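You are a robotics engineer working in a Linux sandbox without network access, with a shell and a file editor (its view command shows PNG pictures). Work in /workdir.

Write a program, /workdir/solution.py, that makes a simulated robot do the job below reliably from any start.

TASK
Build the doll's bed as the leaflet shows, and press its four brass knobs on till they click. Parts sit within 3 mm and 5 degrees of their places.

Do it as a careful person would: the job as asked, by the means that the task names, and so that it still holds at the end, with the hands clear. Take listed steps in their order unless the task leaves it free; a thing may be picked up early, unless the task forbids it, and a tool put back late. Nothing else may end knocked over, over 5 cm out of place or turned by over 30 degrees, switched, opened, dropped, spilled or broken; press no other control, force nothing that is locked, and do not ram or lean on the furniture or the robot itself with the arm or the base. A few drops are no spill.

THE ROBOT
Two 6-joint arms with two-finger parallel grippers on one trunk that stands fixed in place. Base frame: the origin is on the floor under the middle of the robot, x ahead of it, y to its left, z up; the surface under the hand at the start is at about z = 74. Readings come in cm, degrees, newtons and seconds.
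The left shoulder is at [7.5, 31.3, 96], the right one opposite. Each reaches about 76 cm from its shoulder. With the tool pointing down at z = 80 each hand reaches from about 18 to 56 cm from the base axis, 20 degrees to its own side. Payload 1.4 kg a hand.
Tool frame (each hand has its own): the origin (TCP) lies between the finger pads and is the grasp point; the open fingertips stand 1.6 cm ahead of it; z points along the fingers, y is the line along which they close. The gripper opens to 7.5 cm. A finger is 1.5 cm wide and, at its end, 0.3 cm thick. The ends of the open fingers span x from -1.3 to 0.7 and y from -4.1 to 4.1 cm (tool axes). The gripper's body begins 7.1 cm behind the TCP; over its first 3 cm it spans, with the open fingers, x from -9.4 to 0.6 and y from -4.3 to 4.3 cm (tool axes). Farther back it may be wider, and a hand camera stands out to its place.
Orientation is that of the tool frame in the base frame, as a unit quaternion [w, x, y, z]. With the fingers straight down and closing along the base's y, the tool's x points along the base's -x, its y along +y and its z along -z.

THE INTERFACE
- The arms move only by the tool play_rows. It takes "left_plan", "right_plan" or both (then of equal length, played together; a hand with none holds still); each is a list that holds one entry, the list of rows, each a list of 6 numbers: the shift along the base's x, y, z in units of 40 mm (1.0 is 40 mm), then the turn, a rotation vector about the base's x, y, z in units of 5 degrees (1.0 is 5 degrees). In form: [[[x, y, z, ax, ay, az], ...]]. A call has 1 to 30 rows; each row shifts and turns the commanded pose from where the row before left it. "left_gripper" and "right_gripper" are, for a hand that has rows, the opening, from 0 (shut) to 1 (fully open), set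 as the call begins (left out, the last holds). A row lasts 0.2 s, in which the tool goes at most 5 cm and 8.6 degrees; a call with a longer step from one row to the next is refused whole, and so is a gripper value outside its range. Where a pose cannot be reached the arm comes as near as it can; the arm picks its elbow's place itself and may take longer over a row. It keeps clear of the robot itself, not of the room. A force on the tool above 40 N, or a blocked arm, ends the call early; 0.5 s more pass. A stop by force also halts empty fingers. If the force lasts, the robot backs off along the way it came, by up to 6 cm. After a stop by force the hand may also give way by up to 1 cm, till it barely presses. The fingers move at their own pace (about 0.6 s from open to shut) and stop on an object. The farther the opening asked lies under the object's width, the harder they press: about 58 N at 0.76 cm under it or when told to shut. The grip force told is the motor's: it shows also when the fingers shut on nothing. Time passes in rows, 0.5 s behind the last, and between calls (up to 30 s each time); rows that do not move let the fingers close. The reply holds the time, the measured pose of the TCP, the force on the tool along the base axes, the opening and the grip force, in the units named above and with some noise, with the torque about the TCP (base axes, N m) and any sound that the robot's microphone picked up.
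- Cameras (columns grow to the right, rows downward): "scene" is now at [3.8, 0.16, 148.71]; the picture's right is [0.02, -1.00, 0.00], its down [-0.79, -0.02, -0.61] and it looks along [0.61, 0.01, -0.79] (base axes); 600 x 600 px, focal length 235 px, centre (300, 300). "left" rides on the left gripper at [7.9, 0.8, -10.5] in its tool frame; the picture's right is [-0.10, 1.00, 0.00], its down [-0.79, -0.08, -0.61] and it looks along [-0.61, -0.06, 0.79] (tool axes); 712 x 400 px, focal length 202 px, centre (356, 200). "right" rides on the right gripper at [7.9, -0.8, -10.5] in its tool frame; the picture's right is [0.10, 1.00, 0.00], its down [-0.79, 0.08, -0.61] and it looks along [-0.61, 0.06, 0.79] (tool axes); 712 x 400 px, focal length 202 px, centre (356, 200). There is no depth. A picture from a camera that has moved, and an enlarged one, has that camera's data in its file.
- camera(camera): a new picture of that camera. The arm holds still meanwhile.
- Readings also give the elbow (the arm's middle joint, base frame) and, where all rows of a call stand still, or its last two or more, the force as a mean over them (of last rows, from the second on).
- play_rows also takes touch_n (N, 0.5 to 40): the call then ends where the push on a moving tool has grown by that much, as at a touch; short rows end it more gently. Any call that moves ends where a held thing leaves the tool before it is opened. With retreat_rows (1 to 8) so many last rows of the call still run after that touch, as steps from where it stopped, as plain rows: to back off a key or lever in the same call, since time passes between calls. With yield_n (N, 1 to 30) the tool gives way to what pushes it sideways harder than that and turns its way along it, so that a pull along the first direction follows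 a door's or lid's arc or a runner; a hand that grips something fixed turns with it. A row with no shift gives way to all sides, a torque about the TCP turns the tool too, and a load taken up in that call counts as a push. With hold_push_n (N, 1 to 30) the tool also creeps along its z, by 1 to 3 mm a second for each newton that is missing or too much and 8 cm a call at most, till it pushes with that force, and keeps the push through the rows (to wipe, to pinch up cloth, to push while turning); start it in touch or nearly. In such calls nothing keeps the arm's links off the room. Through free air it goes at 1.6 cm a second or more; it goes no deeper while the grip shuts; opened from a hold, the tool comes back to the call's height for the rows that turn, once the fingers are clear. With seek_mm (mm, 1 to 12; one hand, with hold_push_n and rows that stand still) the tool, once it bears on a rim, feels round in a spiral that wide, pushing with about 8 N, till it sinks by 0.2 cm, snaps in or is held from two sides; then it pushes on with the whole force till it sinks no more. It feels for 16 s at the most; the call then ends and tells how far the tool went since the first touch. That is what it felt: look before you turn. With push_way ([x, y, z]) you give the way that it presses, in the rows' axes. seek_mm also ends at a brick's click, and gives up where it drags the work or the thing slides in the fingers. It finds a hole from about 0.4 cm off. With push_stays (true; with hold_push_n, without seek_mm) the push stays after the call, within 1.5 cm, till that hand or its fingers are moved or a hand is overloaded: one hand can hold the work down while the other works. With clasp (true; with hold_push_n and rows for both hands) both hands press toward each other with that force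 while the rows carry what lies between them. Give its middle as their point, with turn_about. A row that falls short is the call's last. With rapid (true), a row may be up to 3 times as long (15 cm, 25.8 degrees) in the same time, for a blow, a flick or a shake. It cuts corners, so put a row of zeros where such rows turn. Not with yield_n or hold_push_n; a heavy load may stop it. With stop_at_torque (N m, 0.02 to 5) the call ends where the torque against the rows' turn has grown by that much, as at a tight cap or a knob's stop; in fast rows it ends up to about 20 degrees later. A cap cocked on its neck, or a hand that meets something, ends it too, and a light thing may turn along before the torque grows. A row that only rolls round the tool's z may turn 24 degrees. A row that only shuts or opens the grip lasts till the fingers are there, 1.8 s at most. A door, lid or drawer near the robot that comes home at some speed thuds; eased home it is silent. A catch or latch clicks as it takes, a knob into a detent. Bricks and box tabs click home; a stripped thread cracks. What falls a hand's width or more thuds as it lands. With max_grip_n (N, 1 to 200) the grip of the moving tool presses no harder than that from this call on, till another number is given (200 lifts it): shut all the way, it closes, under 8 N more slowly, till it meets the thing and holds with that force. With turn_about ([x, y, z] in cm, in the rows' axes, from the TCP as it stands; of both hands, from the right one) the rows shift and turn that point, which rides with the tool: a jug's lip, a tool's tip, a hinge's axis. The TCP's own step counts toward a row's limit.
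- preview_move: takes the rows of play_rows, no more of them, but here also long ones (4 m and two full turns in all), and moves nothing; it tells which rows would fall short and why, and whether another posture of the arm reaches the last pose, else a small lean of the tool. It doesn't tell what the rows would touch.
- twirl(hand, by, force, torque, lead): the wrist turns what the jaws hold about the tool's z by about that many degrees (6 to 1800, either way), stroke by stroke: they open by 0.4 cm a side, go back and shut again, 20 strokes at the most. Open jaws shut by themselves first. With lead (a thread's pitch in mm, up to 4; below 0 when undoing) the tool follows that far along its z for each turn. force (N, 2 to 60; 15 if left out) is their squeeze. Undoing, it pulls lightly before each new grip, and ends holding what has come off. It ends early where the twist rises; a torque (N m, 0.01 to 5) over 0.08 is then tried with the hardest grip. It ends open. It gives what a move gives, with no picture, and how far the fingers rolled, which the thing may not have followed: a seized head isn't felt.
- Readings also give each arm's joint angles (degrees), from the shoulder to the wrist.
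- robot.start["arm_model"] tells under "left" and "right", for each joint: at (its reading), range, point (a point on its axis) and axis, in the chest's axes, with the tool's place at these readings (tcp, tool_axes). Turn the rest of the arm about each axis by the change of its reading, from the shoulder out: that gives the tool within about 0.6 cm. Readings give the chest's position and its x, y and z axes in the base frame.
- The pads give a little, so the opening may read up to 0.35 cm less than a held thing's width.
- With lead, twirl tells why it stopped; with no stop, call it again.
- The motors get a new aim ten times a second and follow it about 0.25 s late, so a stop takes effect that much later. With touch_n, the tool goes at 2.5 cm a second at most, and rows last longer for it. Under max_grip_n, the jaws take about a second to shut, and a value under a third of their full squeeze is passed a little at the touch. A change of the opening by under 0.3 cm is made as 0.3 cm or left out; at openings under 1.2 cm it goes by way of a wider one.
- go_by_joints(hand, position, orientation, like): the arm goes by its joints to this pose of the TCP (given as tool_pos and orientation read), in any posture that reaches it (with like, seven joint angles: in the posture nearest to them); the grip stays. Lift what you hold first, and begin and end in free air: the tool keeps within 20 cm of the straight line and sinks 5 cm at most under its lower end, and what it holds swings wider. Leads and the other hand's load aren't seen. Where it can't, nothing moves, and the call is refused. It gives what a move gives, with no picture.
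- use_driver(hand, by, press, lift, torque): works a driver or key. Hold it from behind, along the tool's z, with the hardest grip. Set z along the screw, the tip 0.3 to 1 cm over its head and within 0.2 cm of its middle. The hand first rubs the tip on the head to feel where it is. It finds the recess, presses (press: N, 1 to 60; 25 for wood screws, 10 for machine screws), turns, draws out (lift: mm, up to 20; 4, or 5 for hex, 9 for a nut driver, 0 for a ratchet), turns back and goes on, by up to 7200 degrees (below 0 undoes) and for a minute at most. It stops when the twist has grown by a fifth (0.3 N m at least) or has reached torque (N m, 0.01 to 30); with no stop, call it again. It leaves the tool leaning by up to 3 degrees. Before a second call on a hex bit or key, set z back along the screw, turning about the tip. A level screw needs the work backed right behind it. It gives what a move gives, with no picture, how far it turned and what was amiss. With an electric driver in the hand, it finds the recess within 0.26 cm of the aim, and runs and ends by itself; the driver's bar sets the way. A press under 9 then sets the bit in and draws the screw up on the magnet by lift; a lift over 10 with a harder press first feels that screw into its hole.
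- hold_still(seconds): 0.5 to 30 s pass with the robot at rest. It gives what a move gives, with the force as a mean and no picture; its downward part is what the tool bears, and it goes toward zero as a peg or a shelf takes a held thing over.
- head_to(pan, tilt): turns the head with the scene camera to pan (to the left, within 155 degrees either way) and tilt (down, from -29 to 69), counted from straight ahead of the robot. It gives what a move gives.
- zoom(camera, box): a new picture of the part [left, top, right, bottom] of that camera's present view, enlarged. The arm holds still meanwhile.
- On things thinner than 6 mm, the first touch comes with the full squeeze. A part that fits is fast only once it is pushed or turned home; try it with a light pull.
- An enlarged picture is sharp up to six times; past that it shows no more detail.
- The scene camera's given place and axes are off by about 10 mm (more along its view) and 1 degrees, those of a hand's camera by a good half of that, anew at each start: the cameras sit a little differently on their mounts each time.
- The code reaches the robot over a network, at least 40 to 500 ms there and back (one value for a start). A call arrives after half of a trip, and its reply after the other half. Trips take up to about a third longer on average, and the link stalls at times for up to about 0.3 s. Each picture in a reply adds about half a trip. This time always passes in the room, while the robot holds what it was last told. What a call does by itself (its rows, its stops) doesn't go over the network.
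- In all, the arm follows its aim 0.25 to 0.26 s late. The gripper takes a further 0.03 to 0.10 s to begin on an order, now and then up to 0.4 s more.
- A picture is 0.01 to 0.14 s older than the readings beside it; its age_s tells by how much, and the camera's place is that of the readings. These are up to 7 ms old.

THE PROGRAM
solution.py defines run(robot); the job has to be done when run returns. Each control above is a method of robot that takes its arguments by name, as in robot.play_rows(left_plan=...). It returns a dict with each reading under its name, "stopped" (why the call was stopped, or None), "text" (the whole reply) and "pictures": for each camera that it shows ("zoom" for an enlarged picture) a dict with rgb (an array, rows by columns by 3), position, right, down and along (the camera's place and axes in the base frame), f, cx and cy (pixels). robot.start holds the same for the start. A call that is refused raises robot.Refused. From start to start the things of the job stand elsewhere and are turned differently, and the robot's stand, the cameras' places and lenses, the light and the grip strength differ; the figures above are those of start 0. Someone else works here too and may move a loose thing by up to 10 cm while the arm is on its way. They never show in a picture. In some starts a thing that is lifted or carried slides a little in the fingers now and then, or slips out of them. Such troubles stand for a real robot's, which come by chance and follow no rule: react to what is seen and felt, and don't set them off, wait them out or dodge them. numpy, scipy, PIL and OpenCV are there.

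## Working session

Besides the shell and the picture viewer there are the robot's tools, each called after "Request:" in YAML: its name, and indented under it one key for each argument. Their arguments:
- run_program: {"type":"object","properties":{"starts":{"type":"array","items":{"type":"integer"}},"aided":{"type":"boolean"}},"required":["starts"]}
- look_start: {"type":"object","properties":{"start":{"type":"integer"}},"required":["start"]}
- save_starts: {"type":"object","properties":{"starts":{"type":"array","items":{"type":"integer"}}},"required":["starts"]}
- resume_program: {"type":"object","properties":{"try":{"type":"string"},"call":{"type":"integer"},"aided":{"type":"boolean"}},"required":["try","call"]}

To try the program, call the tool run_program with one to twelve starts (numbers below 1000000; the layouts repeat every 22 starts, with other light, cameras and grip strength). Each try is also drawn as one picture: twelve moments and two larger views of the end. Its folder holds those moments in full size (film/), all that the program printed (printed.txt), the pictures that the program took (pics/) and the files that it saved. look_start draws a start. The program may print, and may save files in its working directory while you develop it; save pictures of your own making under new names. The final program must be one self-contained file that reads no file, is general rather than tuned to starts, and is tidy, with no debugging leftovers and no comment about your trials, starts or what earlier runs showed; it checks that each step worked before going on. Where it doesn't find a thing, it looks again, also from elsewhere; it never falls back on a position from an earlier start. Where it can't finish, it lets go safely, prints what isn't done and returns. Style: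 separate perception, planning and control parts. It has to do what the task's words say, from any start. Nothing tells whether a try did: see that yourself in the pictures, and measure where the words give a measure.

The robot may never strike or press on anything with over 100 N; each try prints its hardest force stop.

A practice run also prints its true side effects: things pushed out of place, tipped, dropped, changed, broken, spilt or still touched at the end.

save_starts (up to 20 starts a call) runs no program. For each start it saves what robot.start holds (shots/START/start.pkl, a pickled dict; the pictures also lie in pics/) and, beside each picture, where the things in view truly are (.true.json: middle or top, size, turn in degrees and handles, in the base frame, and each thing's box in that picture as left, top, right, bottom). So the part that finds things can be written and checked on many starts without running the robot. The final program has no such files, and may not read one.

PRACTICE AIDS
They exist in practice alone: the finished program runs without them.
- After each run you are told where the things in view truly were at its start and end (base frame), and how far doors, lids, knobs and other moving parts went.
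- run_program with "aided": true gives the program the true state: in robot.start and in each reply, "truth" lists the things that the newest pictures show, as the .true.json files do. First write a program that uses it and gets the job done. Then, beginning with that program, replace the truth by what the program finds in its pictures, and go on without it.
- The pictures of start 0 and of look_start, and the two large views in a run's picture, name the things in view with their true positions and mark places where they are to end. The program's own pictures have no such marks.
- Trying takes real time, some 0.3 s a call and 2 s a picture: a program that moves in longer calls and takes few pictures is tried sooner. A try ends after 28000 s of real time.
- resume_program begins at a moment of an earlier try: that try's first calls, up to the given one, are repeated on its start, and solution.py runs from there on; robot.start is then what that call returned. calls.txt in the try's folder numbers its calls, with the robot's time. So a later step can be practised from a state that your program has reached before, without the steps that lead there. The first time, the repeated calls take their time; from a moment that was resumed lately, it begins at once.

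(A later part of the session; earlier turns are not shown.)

```bash
cd /workdir && cat src/b_robot.py src/h_drive.py
```

```text
# ======================================================================================
# Models of the robot (the gripper in its tool frame)
# ======================================================================================

FULL_OPENING, TIP_Z = 7.5, 1.6

# Cuts through a finger: z, front x, back x, and inner and outer y from its gripping face.
FINGER_CUTS = np.array([(TIP_Z, 0.6, -0.5, 0, 0.26), (0, 0.66, -1.96, 0, 0.5),
                        (-1, 0.66, -2.84, 0.07, 0.71), (-3, 0.72, -4.64, 0.2, 1.43),
                        (-4.2, 0.75, -6.8, 0.26, 1.9), (-5, 0.78, -9.6, 0.3, 2.2)])


def finger_solid(side):
    cuts = [box(back, front, side * inner, side * outer, z, z)
            for z, front, back, inner, outer in FINGER_CUTS]
    pieces = [np.vstack(pair) for pair in zip(cuts, cuts[1:])]
    return Solid(pieces, bulk=pieces, sharp=100, veil=0.12)


def screen(*boxes):
    pieces = [box(*limits) for limits in boxes]
    return Solid(pieces, bulk=pieces, spacing=50, veil=0.2)


FINGER_SOLIDS = {side: finger_solid(side) for side in (1, -1)}
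FINGER_FEET = {side: screen((-9.8, 0.8, -2 * side, 2.2 * side, -6.8, -5)) for side in (1, -1)}
PALM = screen((-10, 0.6, -4.9, 4.9, -9.3, -5.6), (-7.5, -1.3, -3.1, 3.1, -20, -9))
CAMERA_MOUNT = screen((-2, 8, -2, 2, -12.6, -11), (6.5, 12, -3.3, 3.3, -15, -9.5))
LINK_SCREENS = {1: screen((-6.5, 6.5, -6.5, 6.5, 0, 32)),
                2: screen((-10.5, -1.5, -4.5, 4.5, -3, 28)),
                3: screen((-4, 4, -4, 4, -3, 4), (-11.5, -3.5, -3.4, 3.4, 3, 11))}


def beads(start, end, radius, count):
    return np.c_[np.linspace(start, end, count), np.full(count, radius)]


def finger_balls():
    """Balls (x, y, z, radius) that fill the finger on the side of +y."""
    balls = []
    for z in (TIP_Z - 0.14, 1.0, 0.4, -0.4, -1.4, -2.6, -3.8, -5.0):
        _, front, back, _, outer = (np.interp(-z, -FINGER_CUTS[:, 0], c) for c in FINGER_CUTS.T)
        r = outer / 2
        count = int(np.ceil((front - back) / (0.7 + 1.2 * r))) + 1
        balls.append(beads((front - r, r, z), (back + r, r, z), r, count))
    return np.vstack(balls + [beads((-0.4, 1.1, -6.2), (-8.8, 1.1, -6.2), 1.4, 4)])


FINGER_BALLS = finger_balls()
PALM_BALLS = np.vstack([beads((-1.2, y, -7.6), (-8.2, y, -7.6), 2.3, 4) for y in (-3, 0, 3)]
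                       + [beads((-4.4, 0, -11), (-4.4, 0, -17), 3.8, 3),
                          beads((0.5, 0, -11.8), (5.5, 0, -11.8), 1.6, 3),
                          beads((9.3, -0.8, -12.3), (9.3, 0.8, -12.3), 3.0, 2)])
LINK_BALLS = {1: beads((0, 0, 16), (0, 0, 26.4), 7.0, 2), 2: beads((-6, 0, 4), (-6, 0, 24.5), 5.5, 5),
              3: beads((-5, 0, 7.4), (-8.5, 0, 7.4), 4.3, 2)}
TRUNK_BOXES = np.array([[(-15, -42, 0), (17.5, 42, 92)], [(-6, -6, 90), (8, 6, 160)]], float)


def gripper_balls(opening):
    finger = FINGER_BALLS + (0, opening / 2, 0, 0)
    return np.vstack([finger, finger * (1, -1, 1, 1), PALM_BALLS])


def spin(axis, degrees):
    """Rotation matrices about axis 0, 1 or 2 for an array of angles."""
    c, s = np.cos(np.radians(degrees)), np.sin(np.radians(degrees))
    a, b = (axis + 1) % 3, (axis + 2) % 3
    R = np.zeros(np.shape(degrees) + (3, 3))
    R[..., axis, axis], R[..., a, a], R[..., b, b], R[..., a, b], R[..., b, a] = 1, c, c, -s, s
    return R


class Linkage:
    """Kinematics of one arm. Joint angles count from the upright pose, alike for both arms."""

    AXES = (2, 1, 1, 1, 0, 2)
    LINKS = np.array([(2, 0, 0), (0, 0, 26.4), (-6, 0, 24.5), (0, 0, 7.4), (0, 0, 0), (4.4, 0, 16.63)])
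    LISTED = [0, 1, 3, 4, 5, 6]
    UPRIGHT = np.array([0, 0, 0, 0, 90, 0])
    STRAIGHTEST_ELBOW = 22.0

    def __init__(self, model, chest):
        self.base = np.r_[model["point"][0][:2], model["point"][1][2]] + np.round(chest, 1)
        mirror = np.sign(model["axis"][0][2])
        self.signs = np.array([mirror, 1, 1, 1, mirror, mirror])
        ends = (np.array(model["range"])[self.LISTED].T - self.UPRIGHT) * self.signs
        self.low, self.high = ends.min(0), ends.max(0)
        self.low[2] = self.STRAIGHTEST_ELBOW

    def from_reading(self, angles):
        return (np.array(angles)[self.LISTED] - self.UPRIGHT) * self.signs

    def chain(self, q):
        """Places of the six joints and the TCP, and the axes of the six links."""
        q = np.asarray(q, float)
        places, axes, R = [np.broadcast_to(self.base, q.shape[:-1] + (3,))], [], np.eye(3)
        for j in range(6):
            R = R @ spin(self.AXES[j], q[..., j])
            axes.append(R)
            places.append(places[-1] + R @ self.LINKS[j])
        return places, axes

    def pose(self, q):
        places, axes = self.chain(q)
        return Pose(places[-1], axes[-1])

    def jacobian(self, q):
        """Shift (cm) and turn (radians) of the tool for a degree of each joint."""
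        places, axes = self.chain(q)
        ways = np.array([R[:, k] for R, k in zip(axes, self.AXES)])
        return np.radians(np.c_[cross(ways, places[-1] - np.array(places[:-1])), ways].T)

    def levers(self, q):
        """How much the hand's weight bears on the four middle joints, about 1 for a usual load."""
        places, axes = self.chain(q)
        weight = (places[4] + places[6]) / 2
        return np.stack([cross(weight - places[j], -EZ + 0 * weight)[..., None, :]
                         @ axes[j][..., self.AXES[j], None] / reach
                         for j, reach in ((1, 30), (2, 30), (3, 15), (4, 15))], -1)[..., 0, 0, :]

    def solve(self, p, R):
        """Joint angles, elbow up, for one tool pose or many; NaN where it is too far."""
        wrist = p - R @ self.LINKS[5] - self.base
        heading = np.degrees(np.arctan2(wrist[..., 1], wrist[..., 0]))
        R = spin(2, -heading) @ R
        side = -np.arcsin(np.clip(R[..., 1, 2], -1, 1))
        roll = np.arctan2(R[..., 1, 0], R[..., 1, 1])
        pitch = (np.arctan2(R[..., 0, 2], R[..., 2, 2]) + 1) % (2 * np.pi) - 1
        out = np.hypot(wrist[..., 0], wrist[..., 1]) - self.LINKS[0, 0] - self.LINKS[3, 2] * np.sin(pitch)
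        up = wrist[..., 2] - self.LINKS[3, 2] * np.cos(pitch)
        upper, fore = norm(self.LINKS[1]), norm(self.LINKS[2])
        cosine = (out ** 2 + up ** 2 - upper ** 2 - fore ** 2) / (2 * upper * fore)
        bend = np.arccos(np.where(np.abs(cosine) <= 1, cosine, np.nan))
        shoulder = np.arctan2(out, up) - np.arctan2(fore * np.sin(bend), upper + fore * np.cos(bend))
        elbow = bend - np.arctan2(self.LINKS[2, 0], self.LINKS[2, 2])
        rest = np.degrees([shoulder, elbow, pitch - shoulder - elbow, side, roll])
        return np.stack([heading, *rest], -1)

    def room(self, q):
        """Degrees left to the nearest joint limit."""
        return np.nan_to_num(np.minimum(q - self.low, self.high - q), nan=-99).min(-1)


class Calibration:
    """Tracks how far an arm truly stands from its readings, as a Kalman filter.

    The state holds six joint offsets, the sag of four joints under the arm's weight, a shift of
    the base, and six joint errors that hold only near the pose of the last look.
    """

    SPREAD = np.r_[np.full(6, 2.0), np.full(4, 0.8), 1.4, 1.4, 0.4, 0.15, 0.15, 0.15, 0.3, 0.3, 0.3]
    DRIFT = 0.012
    NEAR = 70.0
    LOCAL = slice(13, 19)

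    def __init__(self, linkage):
        self.linkage = linkage
        self.x = np.zeros(len(self.SPREAD))
        self.P = np.diag(self.SPREAD ** 2)
        self.looked_at = np.zeros(6)

    def _kept(self, q):
        return np.exp(-np.linalg.norm(q - self.looked_at, axis=-1) / self.NEAR)

    def error(self, q):
        """True joint angles less the read ones."""
        error = self.x[:6] + self._kept(q)[..., None] * self.x[self.LOCAL]
        error[..., 1:5] += self.x[6:10] * self.linkage.levers(q)
        return error

    @property
    def shift(self):
        return self.x[10:13]

    def chain(self, q):
        places, axes = self.linkage.chain(q + self.error(q))
        return [place + self.shift for place in places], axes

    def pose(self, q):
        places, axes = self.chain(q)
        return Pose(places[-1], axes[-1])

    def solve(self, p, R):
        """The readings at which the tool truly has this pose."""
        true = self.linkage.solve(p - self.shift, R)
        return true - self.error(true - self.error(true))

    def _predict(self, q):
        kept, scale = self._kept(q), np.ones(len(self.x))
        scale[self.LOCAL] = kept
        fresh = np.full(len(self.x), self.DRIFT ** 2 * (1 - kept))
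        fresh[self.LOCAL] = self.SPREAD[self.LOCAL] ** 2 * (1 - kept ** 2 + 0.03)
        J = self.linkage.jacobian(q + self.error(q))
        H = np.c_[J, J[:, 1:5] * self.linkage.levers(q), np.eye(6, 3), J]
        return self.x * scale, self.P * np.outer(scale, scale) + np.diag(fresh), H

    def doubt(self, q):
        """Uncertainty of the tool's pose, as a basis for `Fit`."""
        _, P, H = self._predict(q)
        return np.linalg.cholesky(H @ P @ H.T + 1e-12 * np.eye(6))

    def learn(self, q, pose, covariance):
        """Takes in a fitted tool pose; the covariance is in units of `doubt`."""
        doubt, expected = self.doubt(q), self.pose(q)
        x, P, H = self._predict(q)
        gain = P @ np.linalg.solve(doubt, H).T
        self.x, self.looked_at = x, q.copy()
        for _ in range(2):
            self.x = self.x + gain @ np.linalg.solve(doubt, expected.twist_to(pose))
            expected = self.pose(q)
        self.P = P - gain @ (np.eye(6) - covariance) @ gain.T


# ======================================================================================
# Control: driving the soft joints
# ======================================================================================

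class Setback(Exception):
    """A step didn't work; the job goes on from what it then finds."""


class Link:
    """The connection to the robot; keeps the newest readings and counts the clicks heard."""

    def __init__(self, robot):
        self.robot, self.readings, self.clicks = robot, dict(robot.start), 0

    def call(self, name, **arguments):
        try:
            reply = getattr(self.robot, name)(**arguments)
        except self.robot.Refused as refusal:
            raise Setback(f"{name} was refused: {refusal}") from refusal
        self.readings = {**self.readings, **reply}
        self.clicks += any(line.startswith("heard") and ("snap" in line or "click" in line)
                           for line in reply["text"].splitlines())
        return reply

    def picture(self, camera, box=None):
        if box is None:
            return self.call("camera", camera=camera)["pictures"][camera]
        return self.call("zoom", camera=camera, box=[int(v) for v in box])["pictures"]["zoom"]


def eased(rows):
    """Shares of a way, one for each row, that begin and end slowly."""
    return (1 - np.cos(np.linspace(0, np.pi, max(1, int(np.ceil(rows))) + 1)[1:])) / 2


class Drive:
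    """Moves one arm along joint paths.

    A joint moves only when its aim leads it by more than its friction, so the aim runs ahead by
    that much and is put back on the joint at the end, which keeps it from creeping on. Friction
    grows with the load and is uneven, so the leads are corrected by what each move falls short:
    a little for good, and more for as long as the joint stays near that angle.
    """

    FRICTION = np.array([0.6, 0.58, 0.7, 1.6, 1.26, 0.98])
    FRICTION_BY_LOAD = np.array([0, 0.96, 0.45, 0, 0, 0])
    DROOP = np.array([0, -0.35, -0.25, -0.1, 0, 0])
    SCATTER = np.array([0.1, 0.16, 0.36, 0.24, 0.13, 0.11])
    STIFFNESS = np.array([80, 80, 80, 10, 10, 10])  # N m per radian
    ROW_SHIFT, ROW_TURN = 4.6, 8.0

    def __init__(self, link, side):
        self.link, self.side = link, side
        self.linkage = Linkage(link.readings["arm_model"][side], link.readings["chest position"])
        self.aim, self.adrift = self.q, True
        self.lasting, self.passing, self.learnt_at = np.zeros((2, 6)), np.zeros((2, 6)), self.q

    def reading(self, name):
        return self.link.readings[f"{self.side}_{name}"]

    def _kept(self, q):
        return np.exp(-np.abs(q - self.learnt_at) / 1.5)

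    def leads(self, q):
        """By how much the aims have to lead at these angles: forward, and backward."""
        friction = self.FRICTION + self.FRICTION_BY_LOAD * np.abs(np.r_[0, self.linkage.levers(q), 0])
        return self.DROOP + [friction, -friction] + self.lasting + self._kept(q) * self.passing

    def idle(self, q):
        """The aims that leave the joints at rest at these angles."""
        return q + self.DROOP + self.lasting.mean(0)

    @property
    def q(self):
        """Joint angles, sharpened by the finer reading of the tool's pose."""
        q = self.linkage.from_reading(self.reading("joint angles"))
        w, x, y, z = self.reading("orientation")
        read = Pose(self.reading("tool_pos"), Rotation.from_quat([x, y, z, w]).as_matrix())
        noise = np.r_[np.full(3, 0.012), np.full(3, 0.0009), np.full(6, 0.04)]
        rows = np.vstack([self.linkage.jacobian(q), np.eye(6)]) / noise[:, None]
        miss = np.r_[self.linkage.pose(q).twist_to(read), np.zeros(6)] / noise
        return q + np.linalg.lstsq(rows, miss, rcond=None)[0]

    def anchor(self, q):
        """Sets the aim outright, in free air."""
        pose = self.linkage.pose(q)
        x, y, z, w = Rotation.from_matrix(pose.R).as_quat().tolist()
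        self.link.call("go_by_joints", hand=self.side, position=pose.p.tolist(), orientation=[w, x, y, z])
        self.aim, self.adrift = np.array(q, float), False

    def _rows_needed(self, a, b):
        shift, turn = self.linkage.pose(a).gap_to(self.linkage.pose(b))
        return max(shift / self.ROW_SHIFT, turn / self.ROW_TURN, np.abs(b - a).max() / 12)

    def play(self, aims, opening=None):
        """Plays joint aims as rows; returns why the arm stopped short, or None."""
        chain, options = [self.aim], {}
        for aim in np.clip(aims, self.linkage.low + 0.3, self.linkage.high - 0.3):
            count = max(1, int(np.ceil(self._rows_needed(chain[-1], aim))))
            chain.extend(np.linspace(chain[-1], aim, count + 1)[1:])
        poses = [self.linkage.pose(aim) for aim in chain]
        twists = np.array([a.twist_to(b) for a, b in zip(poses, poses[1:])])
        rows = np.c_[twists[:, :3] / 4, np.degrees(twists[:, 3:]) / 5]
        if opening is not None:
            options[f"{self.side}_gripper"] = float(np.clip(opening / FULL_OPENING, 0, 1))
        for begin in range(0, len(rows), 30):
            part = rows[begin:begin + 30]
            reply = self.link.call("play_rows", **{f"{self.side}_plan": [part.tolist()]}, **options)
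            self.aim = chain[begin + len(part)]
            if reply["stopped"] or "out of reach" in reply["text"]:
                self.aim, self.adrift = self.q, True
                return reply["stopped"] or "a pose was out of reach"
        return None

    def grip(self, opening):
        return self.play([self.aim], opening)

    def follow(self, path, opening=None, adapt=True):
        """Goes through joint angles, one set for each row."""
        start = turning = self.q
        aims, ways = [], np.zeros(6)
        for q in path:
            moving = np.abs(q - turning) > 0.03
            ways, turning = np.where(moving, np.sign(q - turning), ways), np.where(moving, q, turning)
            aims.append(np.select([ways > 0, ways < 0], list(q + self.leads(q)), self.idle(q)))
        stopped = self.play(aims + aims[-1:] + [self.idle(path[-1])], opening)
        if adapt and not stopped:
            self._adapt(ways, path[-1], np.abs(self.q - start) < 0.08)
        return stopped

    def _adapt(self, ways, goal, stuck):
        short, used = np.clip(goal - self.q, -0.6, 0.6), np.array([ways > 0, ways < 0])
        gain = np.where(stuck, 0.95 * used, 0.6 * used + 0.2 * used[::-1])
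        self.passing = np.clip(self._kept(goal) * self.passing + gain * short, -0.9, 0.9)
        self.lasting = np.clip(self.lasting + 0.06 * used * ~stuck * short, -0.5, 0.5)
        self.learnt_at = goal

    def travel(self, waypoints, opening=None):
        """Goes straight, by the joints, from waypoint to waypoint."""
        if self.adrift:
            self.anchor(self.q - (0, 3, 0, 0, 0, 0))
        legs = zip([self.q] + waypoints, waypoints)
        path = [a + share * (b - a) for a, b in legs for share in eased(self._rows_needed(a, b) / 0.62)]
        return self.follow(path, opening)

    def bearing_down(self, q, newtons):
        """How far the aims have to lead for the tool to push straight down with a force."""
        torque = np.degrees(self.linkage.jacobian(q)[2]) / 100 * -newtons
        return np.degrees(torque / self.STIFFNESS)
```

```bash
cd /workdir && cat src/i_hand.py
```

```text
# ======================================================================================
# Control: what a hand does with a part
# ======================================================================================

JOINT_SETS = np.array(list(itertools.product((False, True), repeat=6))[1:])


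def best_nudge(rows, miss):
    """The step of the fewest and steadiest joints that takes away a miss (in tolerances)."""
    def trial(used):
        own, step = rows[:, used], np.zeros(6)
        step[used] = np.linalg.solve(own.T @ own + 0.15 * np.eye(used.sum()), own.T @ miss)
        left = miss - rows @ step
        scatter = np.sum((own * Drive.SCATTER[used]) ** 2)
        return left @ left + scatter + 0.15 * step @ step + 100 * max(0, np.abs(left).max() - 0.7), step

    return min(map(trial, JOINT_SETS), key=first)[1]


class Hand:
    GATE, BITE, DROP = 0.4, 0.45, 0.17
    IN_GRIP = freedom((0.35, 0.06, 0.35), (0.8, 4, 0.8))
    BALL_IN_GRIP = freedom((0.25, 0.06, 0.25), 6)
    PRESS_STEPS = (12, 18, 24, 30, 35, 40, 46, 52)

    def __init__(self, world, planner, arm):
        self.world, self.planner, self.arm, self.drive = world, planner, arm, arm.drive
        self.load, self.grasp = None, None

    # ---- moving -----------------------------------------------------------------------

    def _checked(self, stopped):
        """Takes in what a move did, and notices a lost part or a stop."""
        self.world.update()
        if self.load is not None and self.arm.opening < self.grasp.width - 0.45:
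            part, self.load = self.load, None
            self.world.forget(part)
            raise Setback(f"the {part.kind} left the fingers")
        if stopped:
            raise Setback(f"the arm stopped: {stopped}")

    def _joints_for(self, pose):
        q = self.arm.calibration.solve(pose.p, pose.R)
        if self.arm.linkage.room(q) < 0.5:
            raise Setback("a pose is out of reach")
        return q

    def travel(self, goal, opening=None):
        """Goes round everything to these joint angles."""
        widest = max(opening or 0, self.arm.opening)
        route = self.arm.linkage.room(goal) > 0.5 and self.planner.route(self.arm, goal, widest, self.load)
        if not route:
            raise Setback("no way is clear")
        self._checked(self.drive.travel(route, opening))

    def go_near(self, pose, opening=None):
        self.travel(self.planner.vantage(self.arm, pose, opening or self.arm.opening, self.load), opening)

    def glide(self, *poses, speed=1.1, opening=None):
        """Takes the tool along straight lines through these poses, by `speed` cm a row."""
        path = []
        for a, b in zip((self.arm.tool.pose, *poses), poses):
            shift, turn = a.gap_to(b)
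            path += [self._joints_for(a.toward(b, share)) for share in eased(max(shift, turn / 4) / speed)]
        self._checked(self.drive.follow(path, opening))

    def rise(self, height):
        """Goes straight up, as far as the arm reaches."""
        tool = self.arm.tool.pose
        within = [pose for pose in (tool.shifted(EZ * height * share) for share in (1, 0.8, 0.6, 0.4))
                  if self.arm.linkage.room(self.arm.calibration.solve(pose.p, pose.R)) > 0.5]
        if within:
            self.glide(within[0])

    def rest(self):
        if np.abs(self.arm.q - rest_joints(self.arm)).max() > 5:
            self.travel(rest_joints(self.arm))

    def keep_watch(self, slot):
        """Turns the hand's camera on a joint that the other hand is about to fill."""
        q = self.planner.lookout(self.arm, slot)
        route = q is not None and self.planner.route(self.arm, q, FULL_OPENING)
        if route:
            self._checked(self.drive.travel(route, FULL_OPENING))
            self.world.look(self.arm)

    def _motion(self, points):
        """How points that ride on the tool move for a degree of each joint."""
        J = self.arm.linkage.jacobian(self.arm.q + self.arm.calibration.error(self.arm.q))
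        return J[:3].T + cross(J[3:].T[None], (points - self.arm.tool.pose.p)[:, None])

    def _miss(self, body, goal, keys, above=0.0):
        """How the joints move key points, and how far those are off, in tolerances.

        A body that is to wait `above` its goal has to be where the shoulder alone would take it there.
        """
        points = body.pose(keys[:, :3])
        motion, miss = self._motion(points), goal(keys[:, :3]) - points
        if above:
            slant = motion[:, 1] / motion[:, 1, 2:] - EZ
            miss = miss - slant * miss[:, 2:] + EZ * above
            motion = motion - slant[:, None] * motion[..., 2:]
        rows = np.swapaxes(motion @ goal.R / keys[:, None, 3:], 1, 2).reshape(-1, 6)
        return rows, (miss @ goal.R / keys[:, 3:]).ravel()

    def error(self, body, goal, keys, above=0.0):
        return np.abs(self._miss(body, goal, keys, above)[1]).max()

    def steer(self, body, goal, keys, above=0.0, slack=1.0, tries=8):
        """Nudges the joints till a body is at its goal; returns how many nudges that took."""
        errors = []
        for count in range(tries):
            rows, miss = self._miss(body, goal, keys, above)
            errors.append(np.abs(miss).max() / slack)
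            caught = count > 2 and min(errors[-3:]) > max(2.5, 0.8 * errors[-4])
            if caught or errors[-1] <= 1 + 0.04 * count:
                return count
            self._checked(self.drive.follow([self.arm.q + best_nudge(rows / slack, miss / slack)]))
        return tries

    def _dip(self, body, level):
        """Takes a body's origin to a level by the shoulder alone, the steadiest way up or down."""
        sign = np.sign(level - body.pose.p[2])
        for count in range(4):
            way = level - body.pose.p[2]
            if way * sign < 0.12:
                break
            step = (way + sign * 0.2 * count) / self._motion(body.pose.p[None])[0, 1, 2]
            path = [self.arm.q + (0, step * share, 0, 0, 0, 0) for share in (0.5, 1)]
            self._checked(self.drive.follow(path, adapt=False))

    def _roomiest(self, poses, width, obstacles):
        """The opening that leaves the fingers most room about a part of this width, and that room."""
        q = np.array([self.arm.calibration.solve(pose.p, pose.R) for pose in poses])
        openings = width + np.array([0.9, 1.2, 1.6, 2.1, 2.8])
        gaps = [min(np.nan_to_num(self.planner.clearance(self.arm, q, opening, obstacles, floor=False)).min(),
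                    (opening - width) / 2) for opening in openings]
        return openings[np.argmax(gaps)], max(gaps)

    # ---- taking -----------------------------------------------------------------------

    def _approach(self, part, pick, span, lift):
        """Comes down till the open fingers stand about a part; where room is short, by stages."""
        poses = [pick.shifted(EZ * lift * share) for share in (0, 0.3, 0.6)]
        board = [self.world.board] * bool(part.corners()[:, 2].min() < self.world.BOARD_LEVEL - 0.5)
        opening, room = self._roomiest(poses, span, self.planner.obstacles(part) + board)
        if room < 0.05:
            raise Setback(f"the fingers have no room about the {part.kind}")
        stages = [min(lift, 3.2), 1.4] if room < 0.7 else []
        self.glide(pick.shifted(EZ * (lift - 0.6)), pick.shifted(EZ * (stages + [0])[0]), opening=opening)
        for height, below in zip(stages, stages[1:] + [0]):
            self.steer(self.arm.tool, pick.shifted(EZ * height), FINGER_KEYS, slack=1.2, tries=3)
            self.glide(pick.shifted(EZ * below), speed=0.6)
        self.steer(self.arm.tool, pick, FINGER_KEYS, tries=6)
        if self.error(self.arm.tool, pick, FINGER_KEYS) > 2.5:
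            self.rise(lift)
            raise Setback(f"something keeps the fingers from the {part.kind}")

    def _close_on(self, part, grasp, pick):
        self._checked(self.drive.grip(0))
        if not -0.4 < self.arm.opening - grasp.width < 0.35 and not (grasp.rough and self.arm.opening > 1):
            self._checked(self.drive.grip(grasp.span + 1.2))
            self.rise(self.planner.LIFT)
            raise Setback(f"the fingers didn't get the {part.kind}")
        off = self.arm.tool.pose.twist_to(pick).reshape(2, 3) @ self.arm.tool.pose.R
        part.parent, part.local = self.arm.tool, Pose(off[0] * (1, 0, 1), rot_vec(off[1] * EY)) @ grasp.local.inv
        part.doubt = self.BALL_IN_GRIP if part.kind == "knob" else self.IN_GRIP
        self.load, self.grasp = part, Grasp(grasp.local, min(grasp.width, self.arm.opening + 0.05), 0)

    def take(self, carry):
        part, grasp, lift = carry.part, carry.grasp, self.planner.LIFT
        expected = part.pose
        self.go_near(carry.pick.shifted(EZ * lift), grasp.span + 2)
        if not self.world.inspect(part, self.arm):
            raise Setback(f"the {part.kind} isn't where it was")
        found = nearest_twin(part.kind, part.pose, expected)
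        shift, turn = expected.gap_to(found)
        if shift > 2 or turn > 15:
            raise Setback(f"the {part.kind} lies otherwise than thought")
        pick = found @ expected.inv @ carry.pick
        self._approach(part, pick, grasp.span, lift)
        self._close_on(part, grasp, pick)
        self.rise(lift)

    def _reach_for(self, carry):
        """Brings the open fingers about a part of the bed; returns the tool's pose for it."""
        part, expected, lift = carry.part, carry.part.pose, self.planner.LOW_LIFT
        self.go_near(carry.pick.shifted(EZ * lift), carry.grasp.width + 2.4)
        if self.world.study(self.arm, part.corners()).quality(part) < self.world.POOR:
            if part.kind == "knob":
                self.world.forget(part)
            raise Setback(f"the {part.kind} isn't where it was put")
        pick = nearest_twin(part.kind, part.pose, expected) @ expected.inv @ carry.pick
        self._approach(part, pick, carry.grasp.width, lift)
        self.steer(self.arm.tool, pick, FINGER_KEYS, slack=0.6, tries=4)
        return pick

    # ---- putting ----------------------------------------------------------------------

    def _tool_for(self, pose, height=0.0):
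        return nearest_twin(self.load.kind, pose, self.load.pose).shifted(EZ * height) @ self.load.local.inv

    def bring(self, carry, height):
        """Carries the held part to some height over where it is to be let go."""
        tool = carry.release.shifted(EZ * height) @ self.load.local.inv
        shift, turn = self.arm.tool.pose.gap_to(tool)
        if norm((tool.p - self.arm.tool.pose.p)[:2]) < 1.5 and turn < 10:
            self.glide(tool)
        else:
            self.go_near(tool)

    def let_go(self, settled, height):
        """Opens the fingers and draws them up; the part is expected to come to rest at a pose."""
        part, tool = self.load, self.arm.tool.pose
        poses = [tool.shifted(EZ * height * share) for share in (0, 0.3, 0.6)]
        opening, _ = self._roomiest(poses, self.grasp.width, self.planner.obstacles(part))
        self.load = None
        part.place(settled)
        part.doubt = looseness(part.kind, settled, self.world.board) * 0.4
        self._checked(self.drive.grip(opening))
        self.rise(height)

    def set_down(self, carry):
        part, lift = self.load, self.planner.LIFT
        self.bring(carry, lift)
        self.world.look(self.arm, {part: part.doubt})
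        goal = self._tool_for(carry.release, 0.2)
        self.glide(goal.shifted(EZ * (lift - 1)), goal)
        self.steer(self.arm.tool, goal, FINGER_KEYS * (1, 1, 1, 2, 3, 1), tries=3)
        self.let_go(carry.settled, lift)

    def _study(self, slot):
        """Looks closely at the held part and its joint."""
        part = self.load
        focus = np.vstack([joint_points(part.kind, pose) for pose in (slot.gates[0], part.pose)])
        for leeway in (1, 3):
            fit = self.world.study(self.arm, focus, {part: part.doubt * leeway})
            if min(fit.quality(body) for body in [part] + [s.part for s in slot.supports]) > self.world.POOR:
                return
        raise Setback(f"the {part.kind} or its joint isn't where it should show")

    def _gate(self, slot, k):
        return nearest_twin(slot.kind, slot.gates[k], self.load.pose)

    def _line_up(self, slot, k):
        """Brings the held part to wait just over a gate; returns whether a look finds it about there."""
        part, keys, errors = self.load, slot.keys(k), [np.inf]
        lift, above = (EZ * self.DROP, 0) if part.family == "end" else (0, self.GATE)
        for _ in range(4):
            if self.steer(part, self._gate(slot, k).shifted(lift), keys, above):
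                self._study(slot)
            errors.append(self.error(part, self._gate(slot, k).shifted(lift), keys, above))
            if errors[-1] < 1.4 or min(errors[-2:]) > 3.5:
                break
        return errors[-1] < 3.5

    def _enter(self, slot, k):
        """Lowers the held part a little way through a gate; returns whether it went in."""
        part = self.load
        self._dip(part, slot.gates[k].p[2] - self.BITE)
        self._study(slot)
        gate = self._gate(slot, k)
        off = (joint_points(part.kind, part.pose) - joint_points(part.kind, gate)) @ gate.R
        if off[:, 2].min() < -0.2 and off[:, 2].max() < -0.1 and np.abs(off[:, :2]).max() < 0.45:
            return True
        self._dip(part, gate.p[2] + self.GATE)
        self._study(slot)
        return False

    def _insert(self, slot):
        """Takes the held part from over its slot through all its gates; returns whether it went."""
        part = self.load
        clear = max(slot.pose.p[2] + TOP[slot.kind] - slot.gates[0].p[2], 0) + 0.9
        self._study(slot)
        self.glide(self._tool_for(slot.gates[0], clear + 1.0), self._tool_for(slot.gates[0], clear + 0.1))
        self._study(slot)
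        self.steer(part, self._gate(slot, 0), slot.keys(0), clear, slack=2.2, tries=4)
        for k in range(len(slot.gates)):
            for _ in range(4):
                if not self._line_up(slot, k):
                    return False
                if part.family == "end" or self._enter(slot, k):
                    break
            else:
                return False
        return True

    def _back_out(self, slot):
        """Lifts the held part clear of its joint; if the bed comes along, puts both back."""
        part, low = self.load, self.arm.tool.pose
        self.rise(max(slot.pose.p[2] + HOVER[part.kind] - part.pose.p[2], 0.5))
        fit = self.world.study(self.arm, joint_points(part.kind, slot.gates[0]), {part: part.doubt * 2})
        if any(fit.quality(support.part) < self.world.POOR for support in slot.supports):
            self.glide(low)
            self.let_go(part.pose, self.planner.LIFT)
            raise Setback(f"the {part.kind} stuck in its joint")

    def seat(self, slot):
        """Puts the held part in its slot and lets go, or else lifts it clear; returns which."""
        part, inside = self.load, False
        try:
            inside = self._insert(slot)
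        finally:
            if self.load is not None and not inside:
                self._back_out(slot)
        if inside:
            height = part.pose.p[2] - slot.pose.p[2]
            if height > 1:
                for level in np.linspace(height, 0.6, int(height / 3) + 2)[1:]:
                    self.glide(self._tool_for(slot.pose, level), speed=0.6)
            self.let_go(nearest_twin(part.kind, slot.pose, part.pose), self.planner.LIFT - 1.5 * (part.kind == "knob"))
        return inside

    # ---- working on the bed -----------------------------------------------------------

    def square(self, carry, slot):
        """Shifts the end in a slot sideways into line, by itself or by its panel."""
        part, end, before = carry.part, slot.part, carry.part.pose
        self._close_on(part, carry.grasp, self._reach_for(carry))
        part.place(nearest_twin(part.kind, part.pose, before), self.arm.tool)
        keys, height = JOINT_KEYS[end.kind], part.slot.pose.p[2] - slot.pose.p[2]
        try:
            for _ in range(5):
                self._study(part.slot)
                if abs(skew(slot)) < 0.07:
                    break
                play = end.pose.inv(part.pose.p)[0]
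                self.steer(part, slot.pose @ Pose((play, 0, height + self.DROP)), keys, tries=4)
                end.local = end.local @ Pose(EX * (end.pose.inv(part.pose.p)[0] - play))
        finally:
            if self.load is not None:
                self.let_go(flat_pose(*part.pose.p[:2], part.slot.pose.p[2], part.pose.yaw), self.planner.LIFT)

    def press(self, carry):
        """Takes a knob that stands on its peg from above and bears down on it till it clicks."""
        self._reach_for(carry)
        self._checked(self.drive.grip(0))
        if abs(self.arm.opening - carry.grasp.width) < 0.4:
            q, clicks = self.arm.q, self.world.link.clicks
            for newtons in self.PRESS_STEPS:
                stopped = self.drive.play([self.drive.idle(q) + self.drive.bearing_down(q, newtons)] * 2)
                if stopped or self.world.link.clicks > clicks:
                    break
            self.drive.play(np.linspace(self.drive.aim, self.drive.idle(q), 4)[1:])
        self._checked(self.drive.grip(carry.grasp.width + 2))
        self.rise(self.planner.LOW_LIFT + 1)
```

```bash
cd /workdir && cat src/j_job.py; cat src/f_grasps.py
```

```text
# ======================================================================================
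# The job
# ======================================================================================

class Job:
    SETBACKS, TRIES, PRESSES = 7, 24, 3
    SKEW, LAST_SKEW = 0.22, 0.14

    def __init__(self, robot):
        link = Link(robot)
        self.world = World(link, [Drive(link, side) for side in ("left", "right")])
        self.planner = Planner(self.world)
        self.hands = {arm: Hand(self.world, self.planner, arm) for arm in self.world.arms}
        self.cleared, self.presses, self.clicked = collections.Counter(), collections.Counter(), set()

    def rest(self, but=None):
        for arm, hand in self.hands.items():
            if arm is not but:
                hand.rest()

    def hand(self, arm):
        """One arm's hand, with the other arm out of its way."""
        self.rest(but=arm)
        return self.hands[arm]

    def prepare(self):
        """Finds the board and the parts, and how the arms and their cameras truly stand."""
        world = self.world
        for arm in world.arms:
            arm.drive.anchor(arm.q - (0, 8, 0, 0, 0, 0))
            arm.drive.travel([rest_joints(arm)], FULL_OPENING)
        if not world.first_survey():
            raise Setback("the board isn't in sight")
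        for arm in world.arms:
            side = np.sign(arm.linkage.base[1])
            for k, (x, y, z, yaw) in enumerate(((40, side * 10, 102, -side * 30),
                                                (42, np.clip(world.board.pose.p[1], -8, 8) + side * 28, 97, 0))):
                self.hand(arm).travel(arm.calibration.solve(np.array([x, y, z]), leaning(10, yaw)))
                picture = world.link.picture(arm.side)
                if k == 0:
                    arm.fit_camera([world.start_pictures[arm.side], picture])
                view = View(picture, arm.camera)
                world.fit([view])
                world.find_missing(view)
        self.planner.choose_site()
        world.bed.local = self.planner.slots[0].pose.toward(self.planner.slots[1].pose, 0.5)

    def search(self, kind):
        """Looks for a missing part with each hand from above."""
        world = self.world
        for arm, y, x in itertools.product(world.arms, (30, 8, 52), (40, 28)):
            q = arm.calibration.solve(np.array([x, y * np.sign(arm.linkage.base[1]), 103]), leaning(5))
            if world.missing(kind) and arm.linkage.room(q) > 3 and self.planner.route(arm, q, arm.opening):
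                self.hand(arm).travel(q)
                world.find_missing(world.look(arm), every_way=True)

    def take_stock(self):
        """After a setback: empties the hands, draws them back and checks where everything is."""
        for arm, hand in self.hands.items():
            if hand.load is not None:
                hand.set_down(self.planner.put_aside(hand.load, arm))
        self.rest()
        self.world.survey()

    def move(self, carry, slot):
        """Takes a part to a free place, or to its slot while the other hand's camera watches."""
        hand = self.hand(carry.arm)
        hand.take(carry)
        if carry.settled is not None:
            hand.set_down(carry)
            return
        for attempt in range(4 if carry.part.family == "panel" else 3):
            hand.bring(carry, HOVER[slot.kind])
            for other in self.hands.values():
                if other is not hand and attempt == 0 and slot.kind != "tall end":
                    other.keep_watch(slot)
            if hand.seat(slot):
                break
        else:
            raise Setback(f"the {slot.name} doesn't go in")
        if not self.world.confirm(carry.part, slot, carry.arm):
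            raise Setback(f"the {slot.name} isn't in its place")

    def make_room(self, parts):
        """Moves one of these parts out of the bed's way; returns whether it did."""
        for part in parts:
            slot = self.planner.last_slot(part.kind)
            carry = self.cleared[part] < 2 and self.planner.next_carry([part], slot, for_long=True)
            if carry:
                self.cleared[part] += 1
                self.move(carry, slot)
                return True
        return False

    def fill(self, slot):
        """Makes one move toward filling a slot; until the frame stands, parts in its way go first."""
        planner, loose = self.planner, self.world.loose
        blocking = list(filter(planner.in_the_way, loose())) if slot in planner.slots[:4] else []
        urgent = [part for part in blocking if part.kind == slot.kind]
        carry = planner.next_carry(urgent, slot) or planner.next_carry(loose(slot.kind), slot)
        if self.make_room([part for part in blocking if not (carry and part is carry.part)]):
            return
        if carry is None:
            self.search(slot.kind)
            raise Setback(f"no {slot.kind} was within reach")
        self.move(carry, slot)

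    def square(self, slot):
        """Brings the short end back in line with the tall one."""
        panel = [other for other in self.planner.slots if other.kind == "short panel" and other.part]
        held = (panel + [slot])[0]
        carry = self.planner.handle(held.part)
        if carry is None:
            raise Setback(f"the {held.name} can't be reached")
        try:
            self.hand(carry.arm).square(carry, slot)
        finally:
            if held.part is not None and held.part.parent is None:
                self.world.confirm(carry.part, held, carry.arm)

    def press(self, slot):
        carry, clicks = self.planner.handle(slot.part), self.world.link.clicks
        self.presses[slot] += 1
        if carry is None:
            raise Setback(f"the {slot.name} can't be reached from above")
        try:
            self.hand(carry.arm).press(carry)
        finally:
            if self.world.link.clicks > clicks:
                self.clicked.add(slot)
        self.world.study(carry.arm, slot.part.corners())

    def next_step(self):
        """The first thing that the bed still needs, as a method and a slot; or None."""
        slots = self.planner.slots
        empty = [slot for slot in slots if slot.part is None]
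        for slot in slots:
            if slot.kind == "knob" and slot.part and slot not in self.clicked and self.presses[slot] < self.PRESSES:
                return self.press, slot
        if slots[0].part and slots[1].part and abs(skew(slots[1])) > (self.SKEW if empty else self.LAST_SKEW):
            return self.square, slots[1]
        return (self.fill, empty[0]) if empty else None

    def build(self):
        """Builds the bed in the leaflet's order, till it is done or a step has failed too often."""
        self.prepare()
        setbacks, tries, unsure = collections.Counter(), collections.Counter(), False
        while unsure or self.next_step():
            stage = sum(slot.part is not None for slot in self.planner.slots)
            tries[stage] += 1
            if setbacks[stage] > self.SETBACKS or tries[stage] > self.TRIES:
                return
            try:
                if unsure:
                    self.take_stock()
                else:
                    step, slot = self.next_step()
                    step(slot)
                unsure = False
            except Setback as setback:
                print(f"Setback: {setback}.")
                setbacks[stage] += 1
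                unsure = True

    def undone(self):
        """What the bed still lacks, in words."""
        slots = self.planner.slots
        if not slots:
            return ["nothing is built"]
        lacks = [f"the {slot.name} isn't in" for slot in slots if slot.part is None]
        lacks += [f"the {slot.name} hasn't clicked" for slot in slots
                  if slot.kind == "knob" and slot.part and slot not in self.clicked]
        askew = slots[0].part and slots[1].part and abs(skew(slots[1])) > 0.3
        return lacks + ["the bed is askew"] * bool(askew)

    def withdraw(self):
        """Leaves the hands empty and clear of the bed, as far as that can be done."""
        for hand in self.hands.values():
            try:
                if hand.load is not None:
                    hand.set_down(self.planner.put_aside(hand.load, hand.arm))
                hand.rest()
            except Setback as setback:
                print(f"Setback: {setback}.")


def run(robot):
    job = Job(robot)
    try:
        job.build()
    except Setback as setback:
        print(f"Setback: {setback}.")
    job.withdraw()
    lacks = job.undone()
    print("Not done: " + "; ".join(lacks) + "." if lacks else "The bed is built and all four knobs have clicked.")


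# ======================================================================================
# Planning: grasps, and the places of the parts in the bed
# ======================================================================================

class Grasp:
    """The tool's pose in a part's frame, and the part's width between the fingers.

    In a rough grasp the tool comes to another pose, `approach`, and the part turns as it is gripped.
    """

    def __init__(self, local, width, cost, approach=None, span=None):
        self.local, self.width, self.cost, self.rough = local, width, cost, approach is not None
        self.approach, self.span = approach or local, span or width


def leaning(lean, yaw=0):
    """Tool axes that point down; a lean above zero lowers the camera's side."""
    return rot(EZ, yaw) @ rot(EY, 180 - lean)


def pinch(point, R, pad=(-0.3, 0, 0.5)):
    """The tool pose that brings a spot between the pads to a point."""
    return Pose(point - R @ pad, R)


def bar_grasps(section, alongs, leans, foot, reach, yaws=(0,)):
    """Grasps from above on a bar along x; the fingers end `foot` over its underside."""
    y0, y1, z0 = section
    for along, lean, yaw in itertools.product(alongs, leans, yaws):
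        tool = pinch(np.array([along, (y0 + y1) / 2, 0]), leaning(lean, yaw), (-0.2, 0, 0.9))
        z, front, back = FINGER_CUTS[:3, :3].T
        lowest = tool(np.c_[np.r_[front, back], np.zeros(6), np.r_[z, z]])[:, 2].min()
        yield Grasp(tool.shifted(EZ * (z0 + foot - lowest)), y1 - y0, (lean / 45) ** 2 + (along / reach) ** 2)


def knob_grasps(pad, cost):
    """Grasps across a knob's ball from all round, `pad` ahead of the tool's origin."""
    return [Grasp(pinch(np.zeros(3), leaning(lean), (-0.1, 0, pad)), 2.2, cost + 0.3 * (lean / 90) ** 2)
            for lean in range(-180, 180, 15)]


def nearest_roll(kind, pose):
    return max(ROLLS[family(kind)], key=lambda roll: pose.R[2] @ rot(EX, roll)[2])


def grasps_of(kind, roll=0):
    """The grasps on a part; for slats and rails, those from the side that lies on top."""
    solid, leans = SOLIDS[kind], (-30, -15, 0, 15, 30, 42)
    if kind in ("slat", "rail"):
        lying = Pose(R=rot(EX, roll))
        corners = lying(solid.corners)
        section = corners[:, 1].min(), corners[:, 1].max(), corners[:, 2].min()
        alongs = (0, -2, 2, -3.6, 3.6) if kind == "slat" else (0, -2.4, 2.4, -5, 5, -7.2, 7.2)
        foot = 0.8 if np.ptp(corners[:, 2]) > 2.5 else 0.35
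        upright = bar_grasps(section, alongs, leans, foot, solid.high[0] / 2, (0, 180) if roll % 180 else (0,))
        return [Grasp(lying.inv @ grasp.local, grasp.width, grasp.cost) for grasp in upright]
    if kind == "knob":
        return knob_grasps(1.0, 0)
    if family(kind) == "panel":
        shoulder, top, _ = PANELS[kind]
        return [Grasp(pinch(np.array([x, 0, shoulder + (top - shoulder) * np.sqrt(1 - (x / ARCH_HALF) ** 2) - 1.0]),
                            leaning(lean)), 0.6, (lean / 60) ** 2 + (x / 6) ** 2)
                for x in (0, -2, 2, -4, 4) for lean in (-45, -30, -15, 0, 15, 30, 42, 52, 62, 72, 82)]
    post = np.array([-8.5, 0, POST_TOP[kind.split()[0]] - 1.4])
    return [*bar_grasps((-0.6, 0.6, BAR_BOTTOM), (0, 2.5), leans, 1.4, 6),
            *(Grasp(pinch(post, leaning(lean, yaw)), 2.2, 1 + (lean / 45) ** 2)
              for yaw in (0, 90, 180, 270) for lean in (-60, -45, -30, -15, 0, 15, 30, 45, 60))]


def rough_grasps(kind, roll):
    """Grasps askew or shallow, for parts that lie too far off or too close to something for a square one."""
    grasps = []
    if kind == "knob":
        grasps += knob_grasps(1.3, 2)
        for twist, half, lean, pad in itertools.product(range(30, 151, 30), (0, 180), (-15, 0, 15, 30), (1.05, 1.3)):
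            tool = pinch(KNOB_BULK / 2, leaning(90) @ rot(EZ, twist + half) @ rot(EY, -lean), (-0.1, 0, pad))
            grasps.append(Grasp(tool, 2.8, 3 + (lean / 45) ** 2 + 8 * (pad - 1.05), tool, 3.2))
    elif kind in ("slat", "rail"):
        up = rot(EX, roll)[2]
        for grasp, (twist, slant) in itertools.product(grasps_of(kind, roll), (
                (0, 10), (0, -10), (0, 20), (0, -20), (20, 0), (-20, 0), (35, 0), (-35, 0), (35, 10), (-35, 10),
                (35, -10), (-35, -10))):
            tool = grasp.local.turned(rot(up, twist) @ rot(EX, slant), grasp.local((-0.2, 0, 0.9)))
            span = grasp.width + abs(twist) / 14
            grasps.append(Grasp(grasp.local, grasp.width, grasp.cost + 1 + abs(twist) / 12 + abs(slant) / 6,
                                tool.shifted(up * abs(slant) * span * 0.006), span))
    return grasps


def pressing_grasps():
    """Deep grasps on an upright knob; at a slight lean the push goes through the wrist."""
    return [Grasp(pinch(np.zeros(3), leaning(lean), (-0.3, 0, 0.5)), 2.2, ((lean - 10) / 12) ** 2)
            for lean in (0, 5, 10, 15, 20, 27, 35)]


def symmetries(kind):
    """Turns under which a part looks the same, each with a cost; the tall end best keeps its facing."""
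    return [(Pose(R=rot(EZ, yaw)), 4.0 * (kind == "tall end" and yaw > 0))
            for yaw in range(0, 360, 15 if kind == "knob" else 180)]


def nearest_twin(kind, pose, to):
    """The pose among a part's symmetric ones that is turned least from another."""
    if kind == "knob":
        return Pose(pose.p, swing(to.R[:, 2], pose.R[:, 2]) @ to.R)
    return min((pose @ turn for turn, _ in symmetries(kind)), key=lambda twin: twin.gap_to(to)[1])


def spanning(a, b):
    """The level pose midway between two points, with x from the first to the second."""
    return flat_pose(*(a + b) / 2, np.degrees(np.arctan2(b[1] - a[1], b[0] - a[0])))


# Heights over its seat at which a part could first touch the bed, and at which it enters its joint.
TOP = {"tall end": 0.0, "short end": 0.0, "rail": 3.0, "slat": 1.2, "knob": PEG_HEIGHT,
       "tall panel": POST_TOP["tall"] - PANEL_Z, "short panel": POST_TOP["short"] - PANEL_Z}
ENTRY = {**TOP, "rail": 1.5, "slat": 0.6}
HOVER = {kind: height + 2.2 for kind, height in TOP.items()}

# How far the corners of a part that counts as seated may be off, along its axes.
SEATED = {"tall end": (1.0, 1.0, 0.3), "short end": (0.8, 0.3, 0.3), "rail": (0.3, 0.35, 0.35),
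          "slat": (0.3, 0.3, 0.35), "knob": (0.4, 0.4, 0.55), **dict.fromkeys(PANELS, (0.4, 0.45, 0.4))}


def key_points(*rows):
    """Rows of a point and its tolerances along the same axes; a point off the middle has a twin."""
    rows = np.array([(*point, *tolerance) for point, tolerance in rows], float)
    return np.vstack([rows, (rows * (-1, -1, 1, 1, 1, 1))[rows[:, :2].any(1)]])


# What counts in lining up: the points that meet the joint, and one above them for the tilt.
FINGER_KEYS = key_points(((0, 1.5, 0.8), (0.2, 0.16, 0.18)), ((0, 0, -8), (0.6, 0.4, 9)))
JOINT_KEYS = {"tall end": key_points(((RAIL_X, 0, 0), (0.3, 0.08, 0.12)), ((0, 0, 7), (9, 0.2, 9))),
              "short end": key_points(((RAIL_X, 0, 0), (0.07, 0.06, 0.12)), ((0, 0, 7), (9, 0.15, 9))),
              "rail": key_points(((END_SPACING / 2, 0, 0), (0.04, 0.11, 0.17)), ((0, 0, 3), (9, 0.15, 9))),
              "slat": key_points(((5.1, 0, 0), (0.11, 0.1, 0.2)), ((0, 0, 3), (9, 0.17, 9))),
              "knob": key_points(((0, 0, -KNOB_MIDDLE), (0.05, 0.05, 0.17)), ((0, 0, 3), (0.25, 0.25, 9))),
              **{kind: key_points(((7.8, 0, 0), (0.1, 0.04, 0.18)), ((0, 0, 10), (9, 0.3, 9))) for kind in PANELS}}


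def joint_points(kind, pose):
    """The points at which a part at this pose meets its joint."""
    keys = JOINT_KEYS[kind]
    return pose(keys[keys[:, 5] < 1, :3])


class Slot:
    """One place in the bed: a point of the part that carries it, or the span between those of two."""

    STAGGER = 0.9

    def __init__(self, name, kind, supports, offset):
        self.name, self.kind, self.supports, self.offset = name, kind, supports, offset
        self.part = None

    @property
    def actual(self):
        return self.pose if self.part is None else self.part.pose

    @property
    def bearings(self):
        return [support.actual @ self.offset for support in self.supports] or [self.offset]

    @property
    def pose(self):
        bearings = self.bearings
        return bearings[0] if len(bearings) == 1 else spanning(*(bearing.p for bearing in bearings))

    @property
    def gates(self):
        """The poses on its way down at which the part enters a joint.

        A rail slopes, so that it meets one thing at a time: the notch of the short end and of the
        tall one, and then the bar of each. The short end follows it to the right spacing.
        """
        pose, entry = self.pose, ENTRY[self.kind]
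        if self.kind != "rail":
            return [pose.shifted(EZ * entry)]
        spare, half = (Pose.gap_to(*self.bearings)[0] - END_SPACING) / 2, self.STAGGER / 2
        slope = rot(EY, -np.degrees(self.STAGGER / END_SPACING))
        return [pose @ Pose((along, 0, height), slope) for along, height in (
            (-spare, TOP["rail"] + half), (-spare, TOP["rail"] - half), (-spare, entry + half), (spare, entry - half))]

    def keys(self, gate):
        """What counts in lining up for a gate; a notch leaves a rail free along its length."""
        return JOINT_KEYS[self.kind] * (1, 1, 1, 4 if self.kind == "rail" and gate < 2 else 1, 1, 1)

    def holds(self, pose):
        """Whether a part at this pose sits in the slot."""
        seat, corners = nearest_twin(self.kind, self.pose, pose), SOLIDS[self.kind].box()
        return bool(np.all(np.abs((pose(corners) - seat(corners)) @ seat.R) < SEATED[self.kind]))


def skew(slot):
    """How far the part in a slot stands to one side of it."""
    return slot.pose.inv(slot.part.pose.p)[0]


def bed_slots(site):
    """The slots in the leaflet's order, for a bed about a site whose y points to the tall end."""
    tall = Slot("tall end", "tall end", [], site @ Pose(EY * END_SPACING / 2))
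    short = Slot("short end", "short end", [tall], Pose(-EY * END_SPACING))
    ends = {"tall": tall, "short": short}
    rails = [Slot(f"{side} rail", "rail", [short, tall], Pose((x, 0, RAIL_Z)))
             for side, x in (("far", RAIL_X), ("near", -RAIL_X))]
    slats = [Slot(f"slat {k + 3}", "slat", rails[::-1], Pose((k * SLAT_PITCH, 0, SLAT_Z - RAIL_Z)))
             for k in (2, -2, 1, -1, 0)]
    panels = [Slot(f"{name} panel", f"{name} panel", [end], Pose(EZ * PANEL_Z)) for name, end in ends.items()]
    knobs = [Slot(f"{side} knob of the {name} end", "knob", [end], Pose((x, 0, POST_TOP[name] + KNOB_MIDDLE)))
             for side, x in (("far", PEG_X), ("near", -PEG_X)) for name, end in ends.items()]
    return [tall, short] + rails + slats + panels + knobs
```

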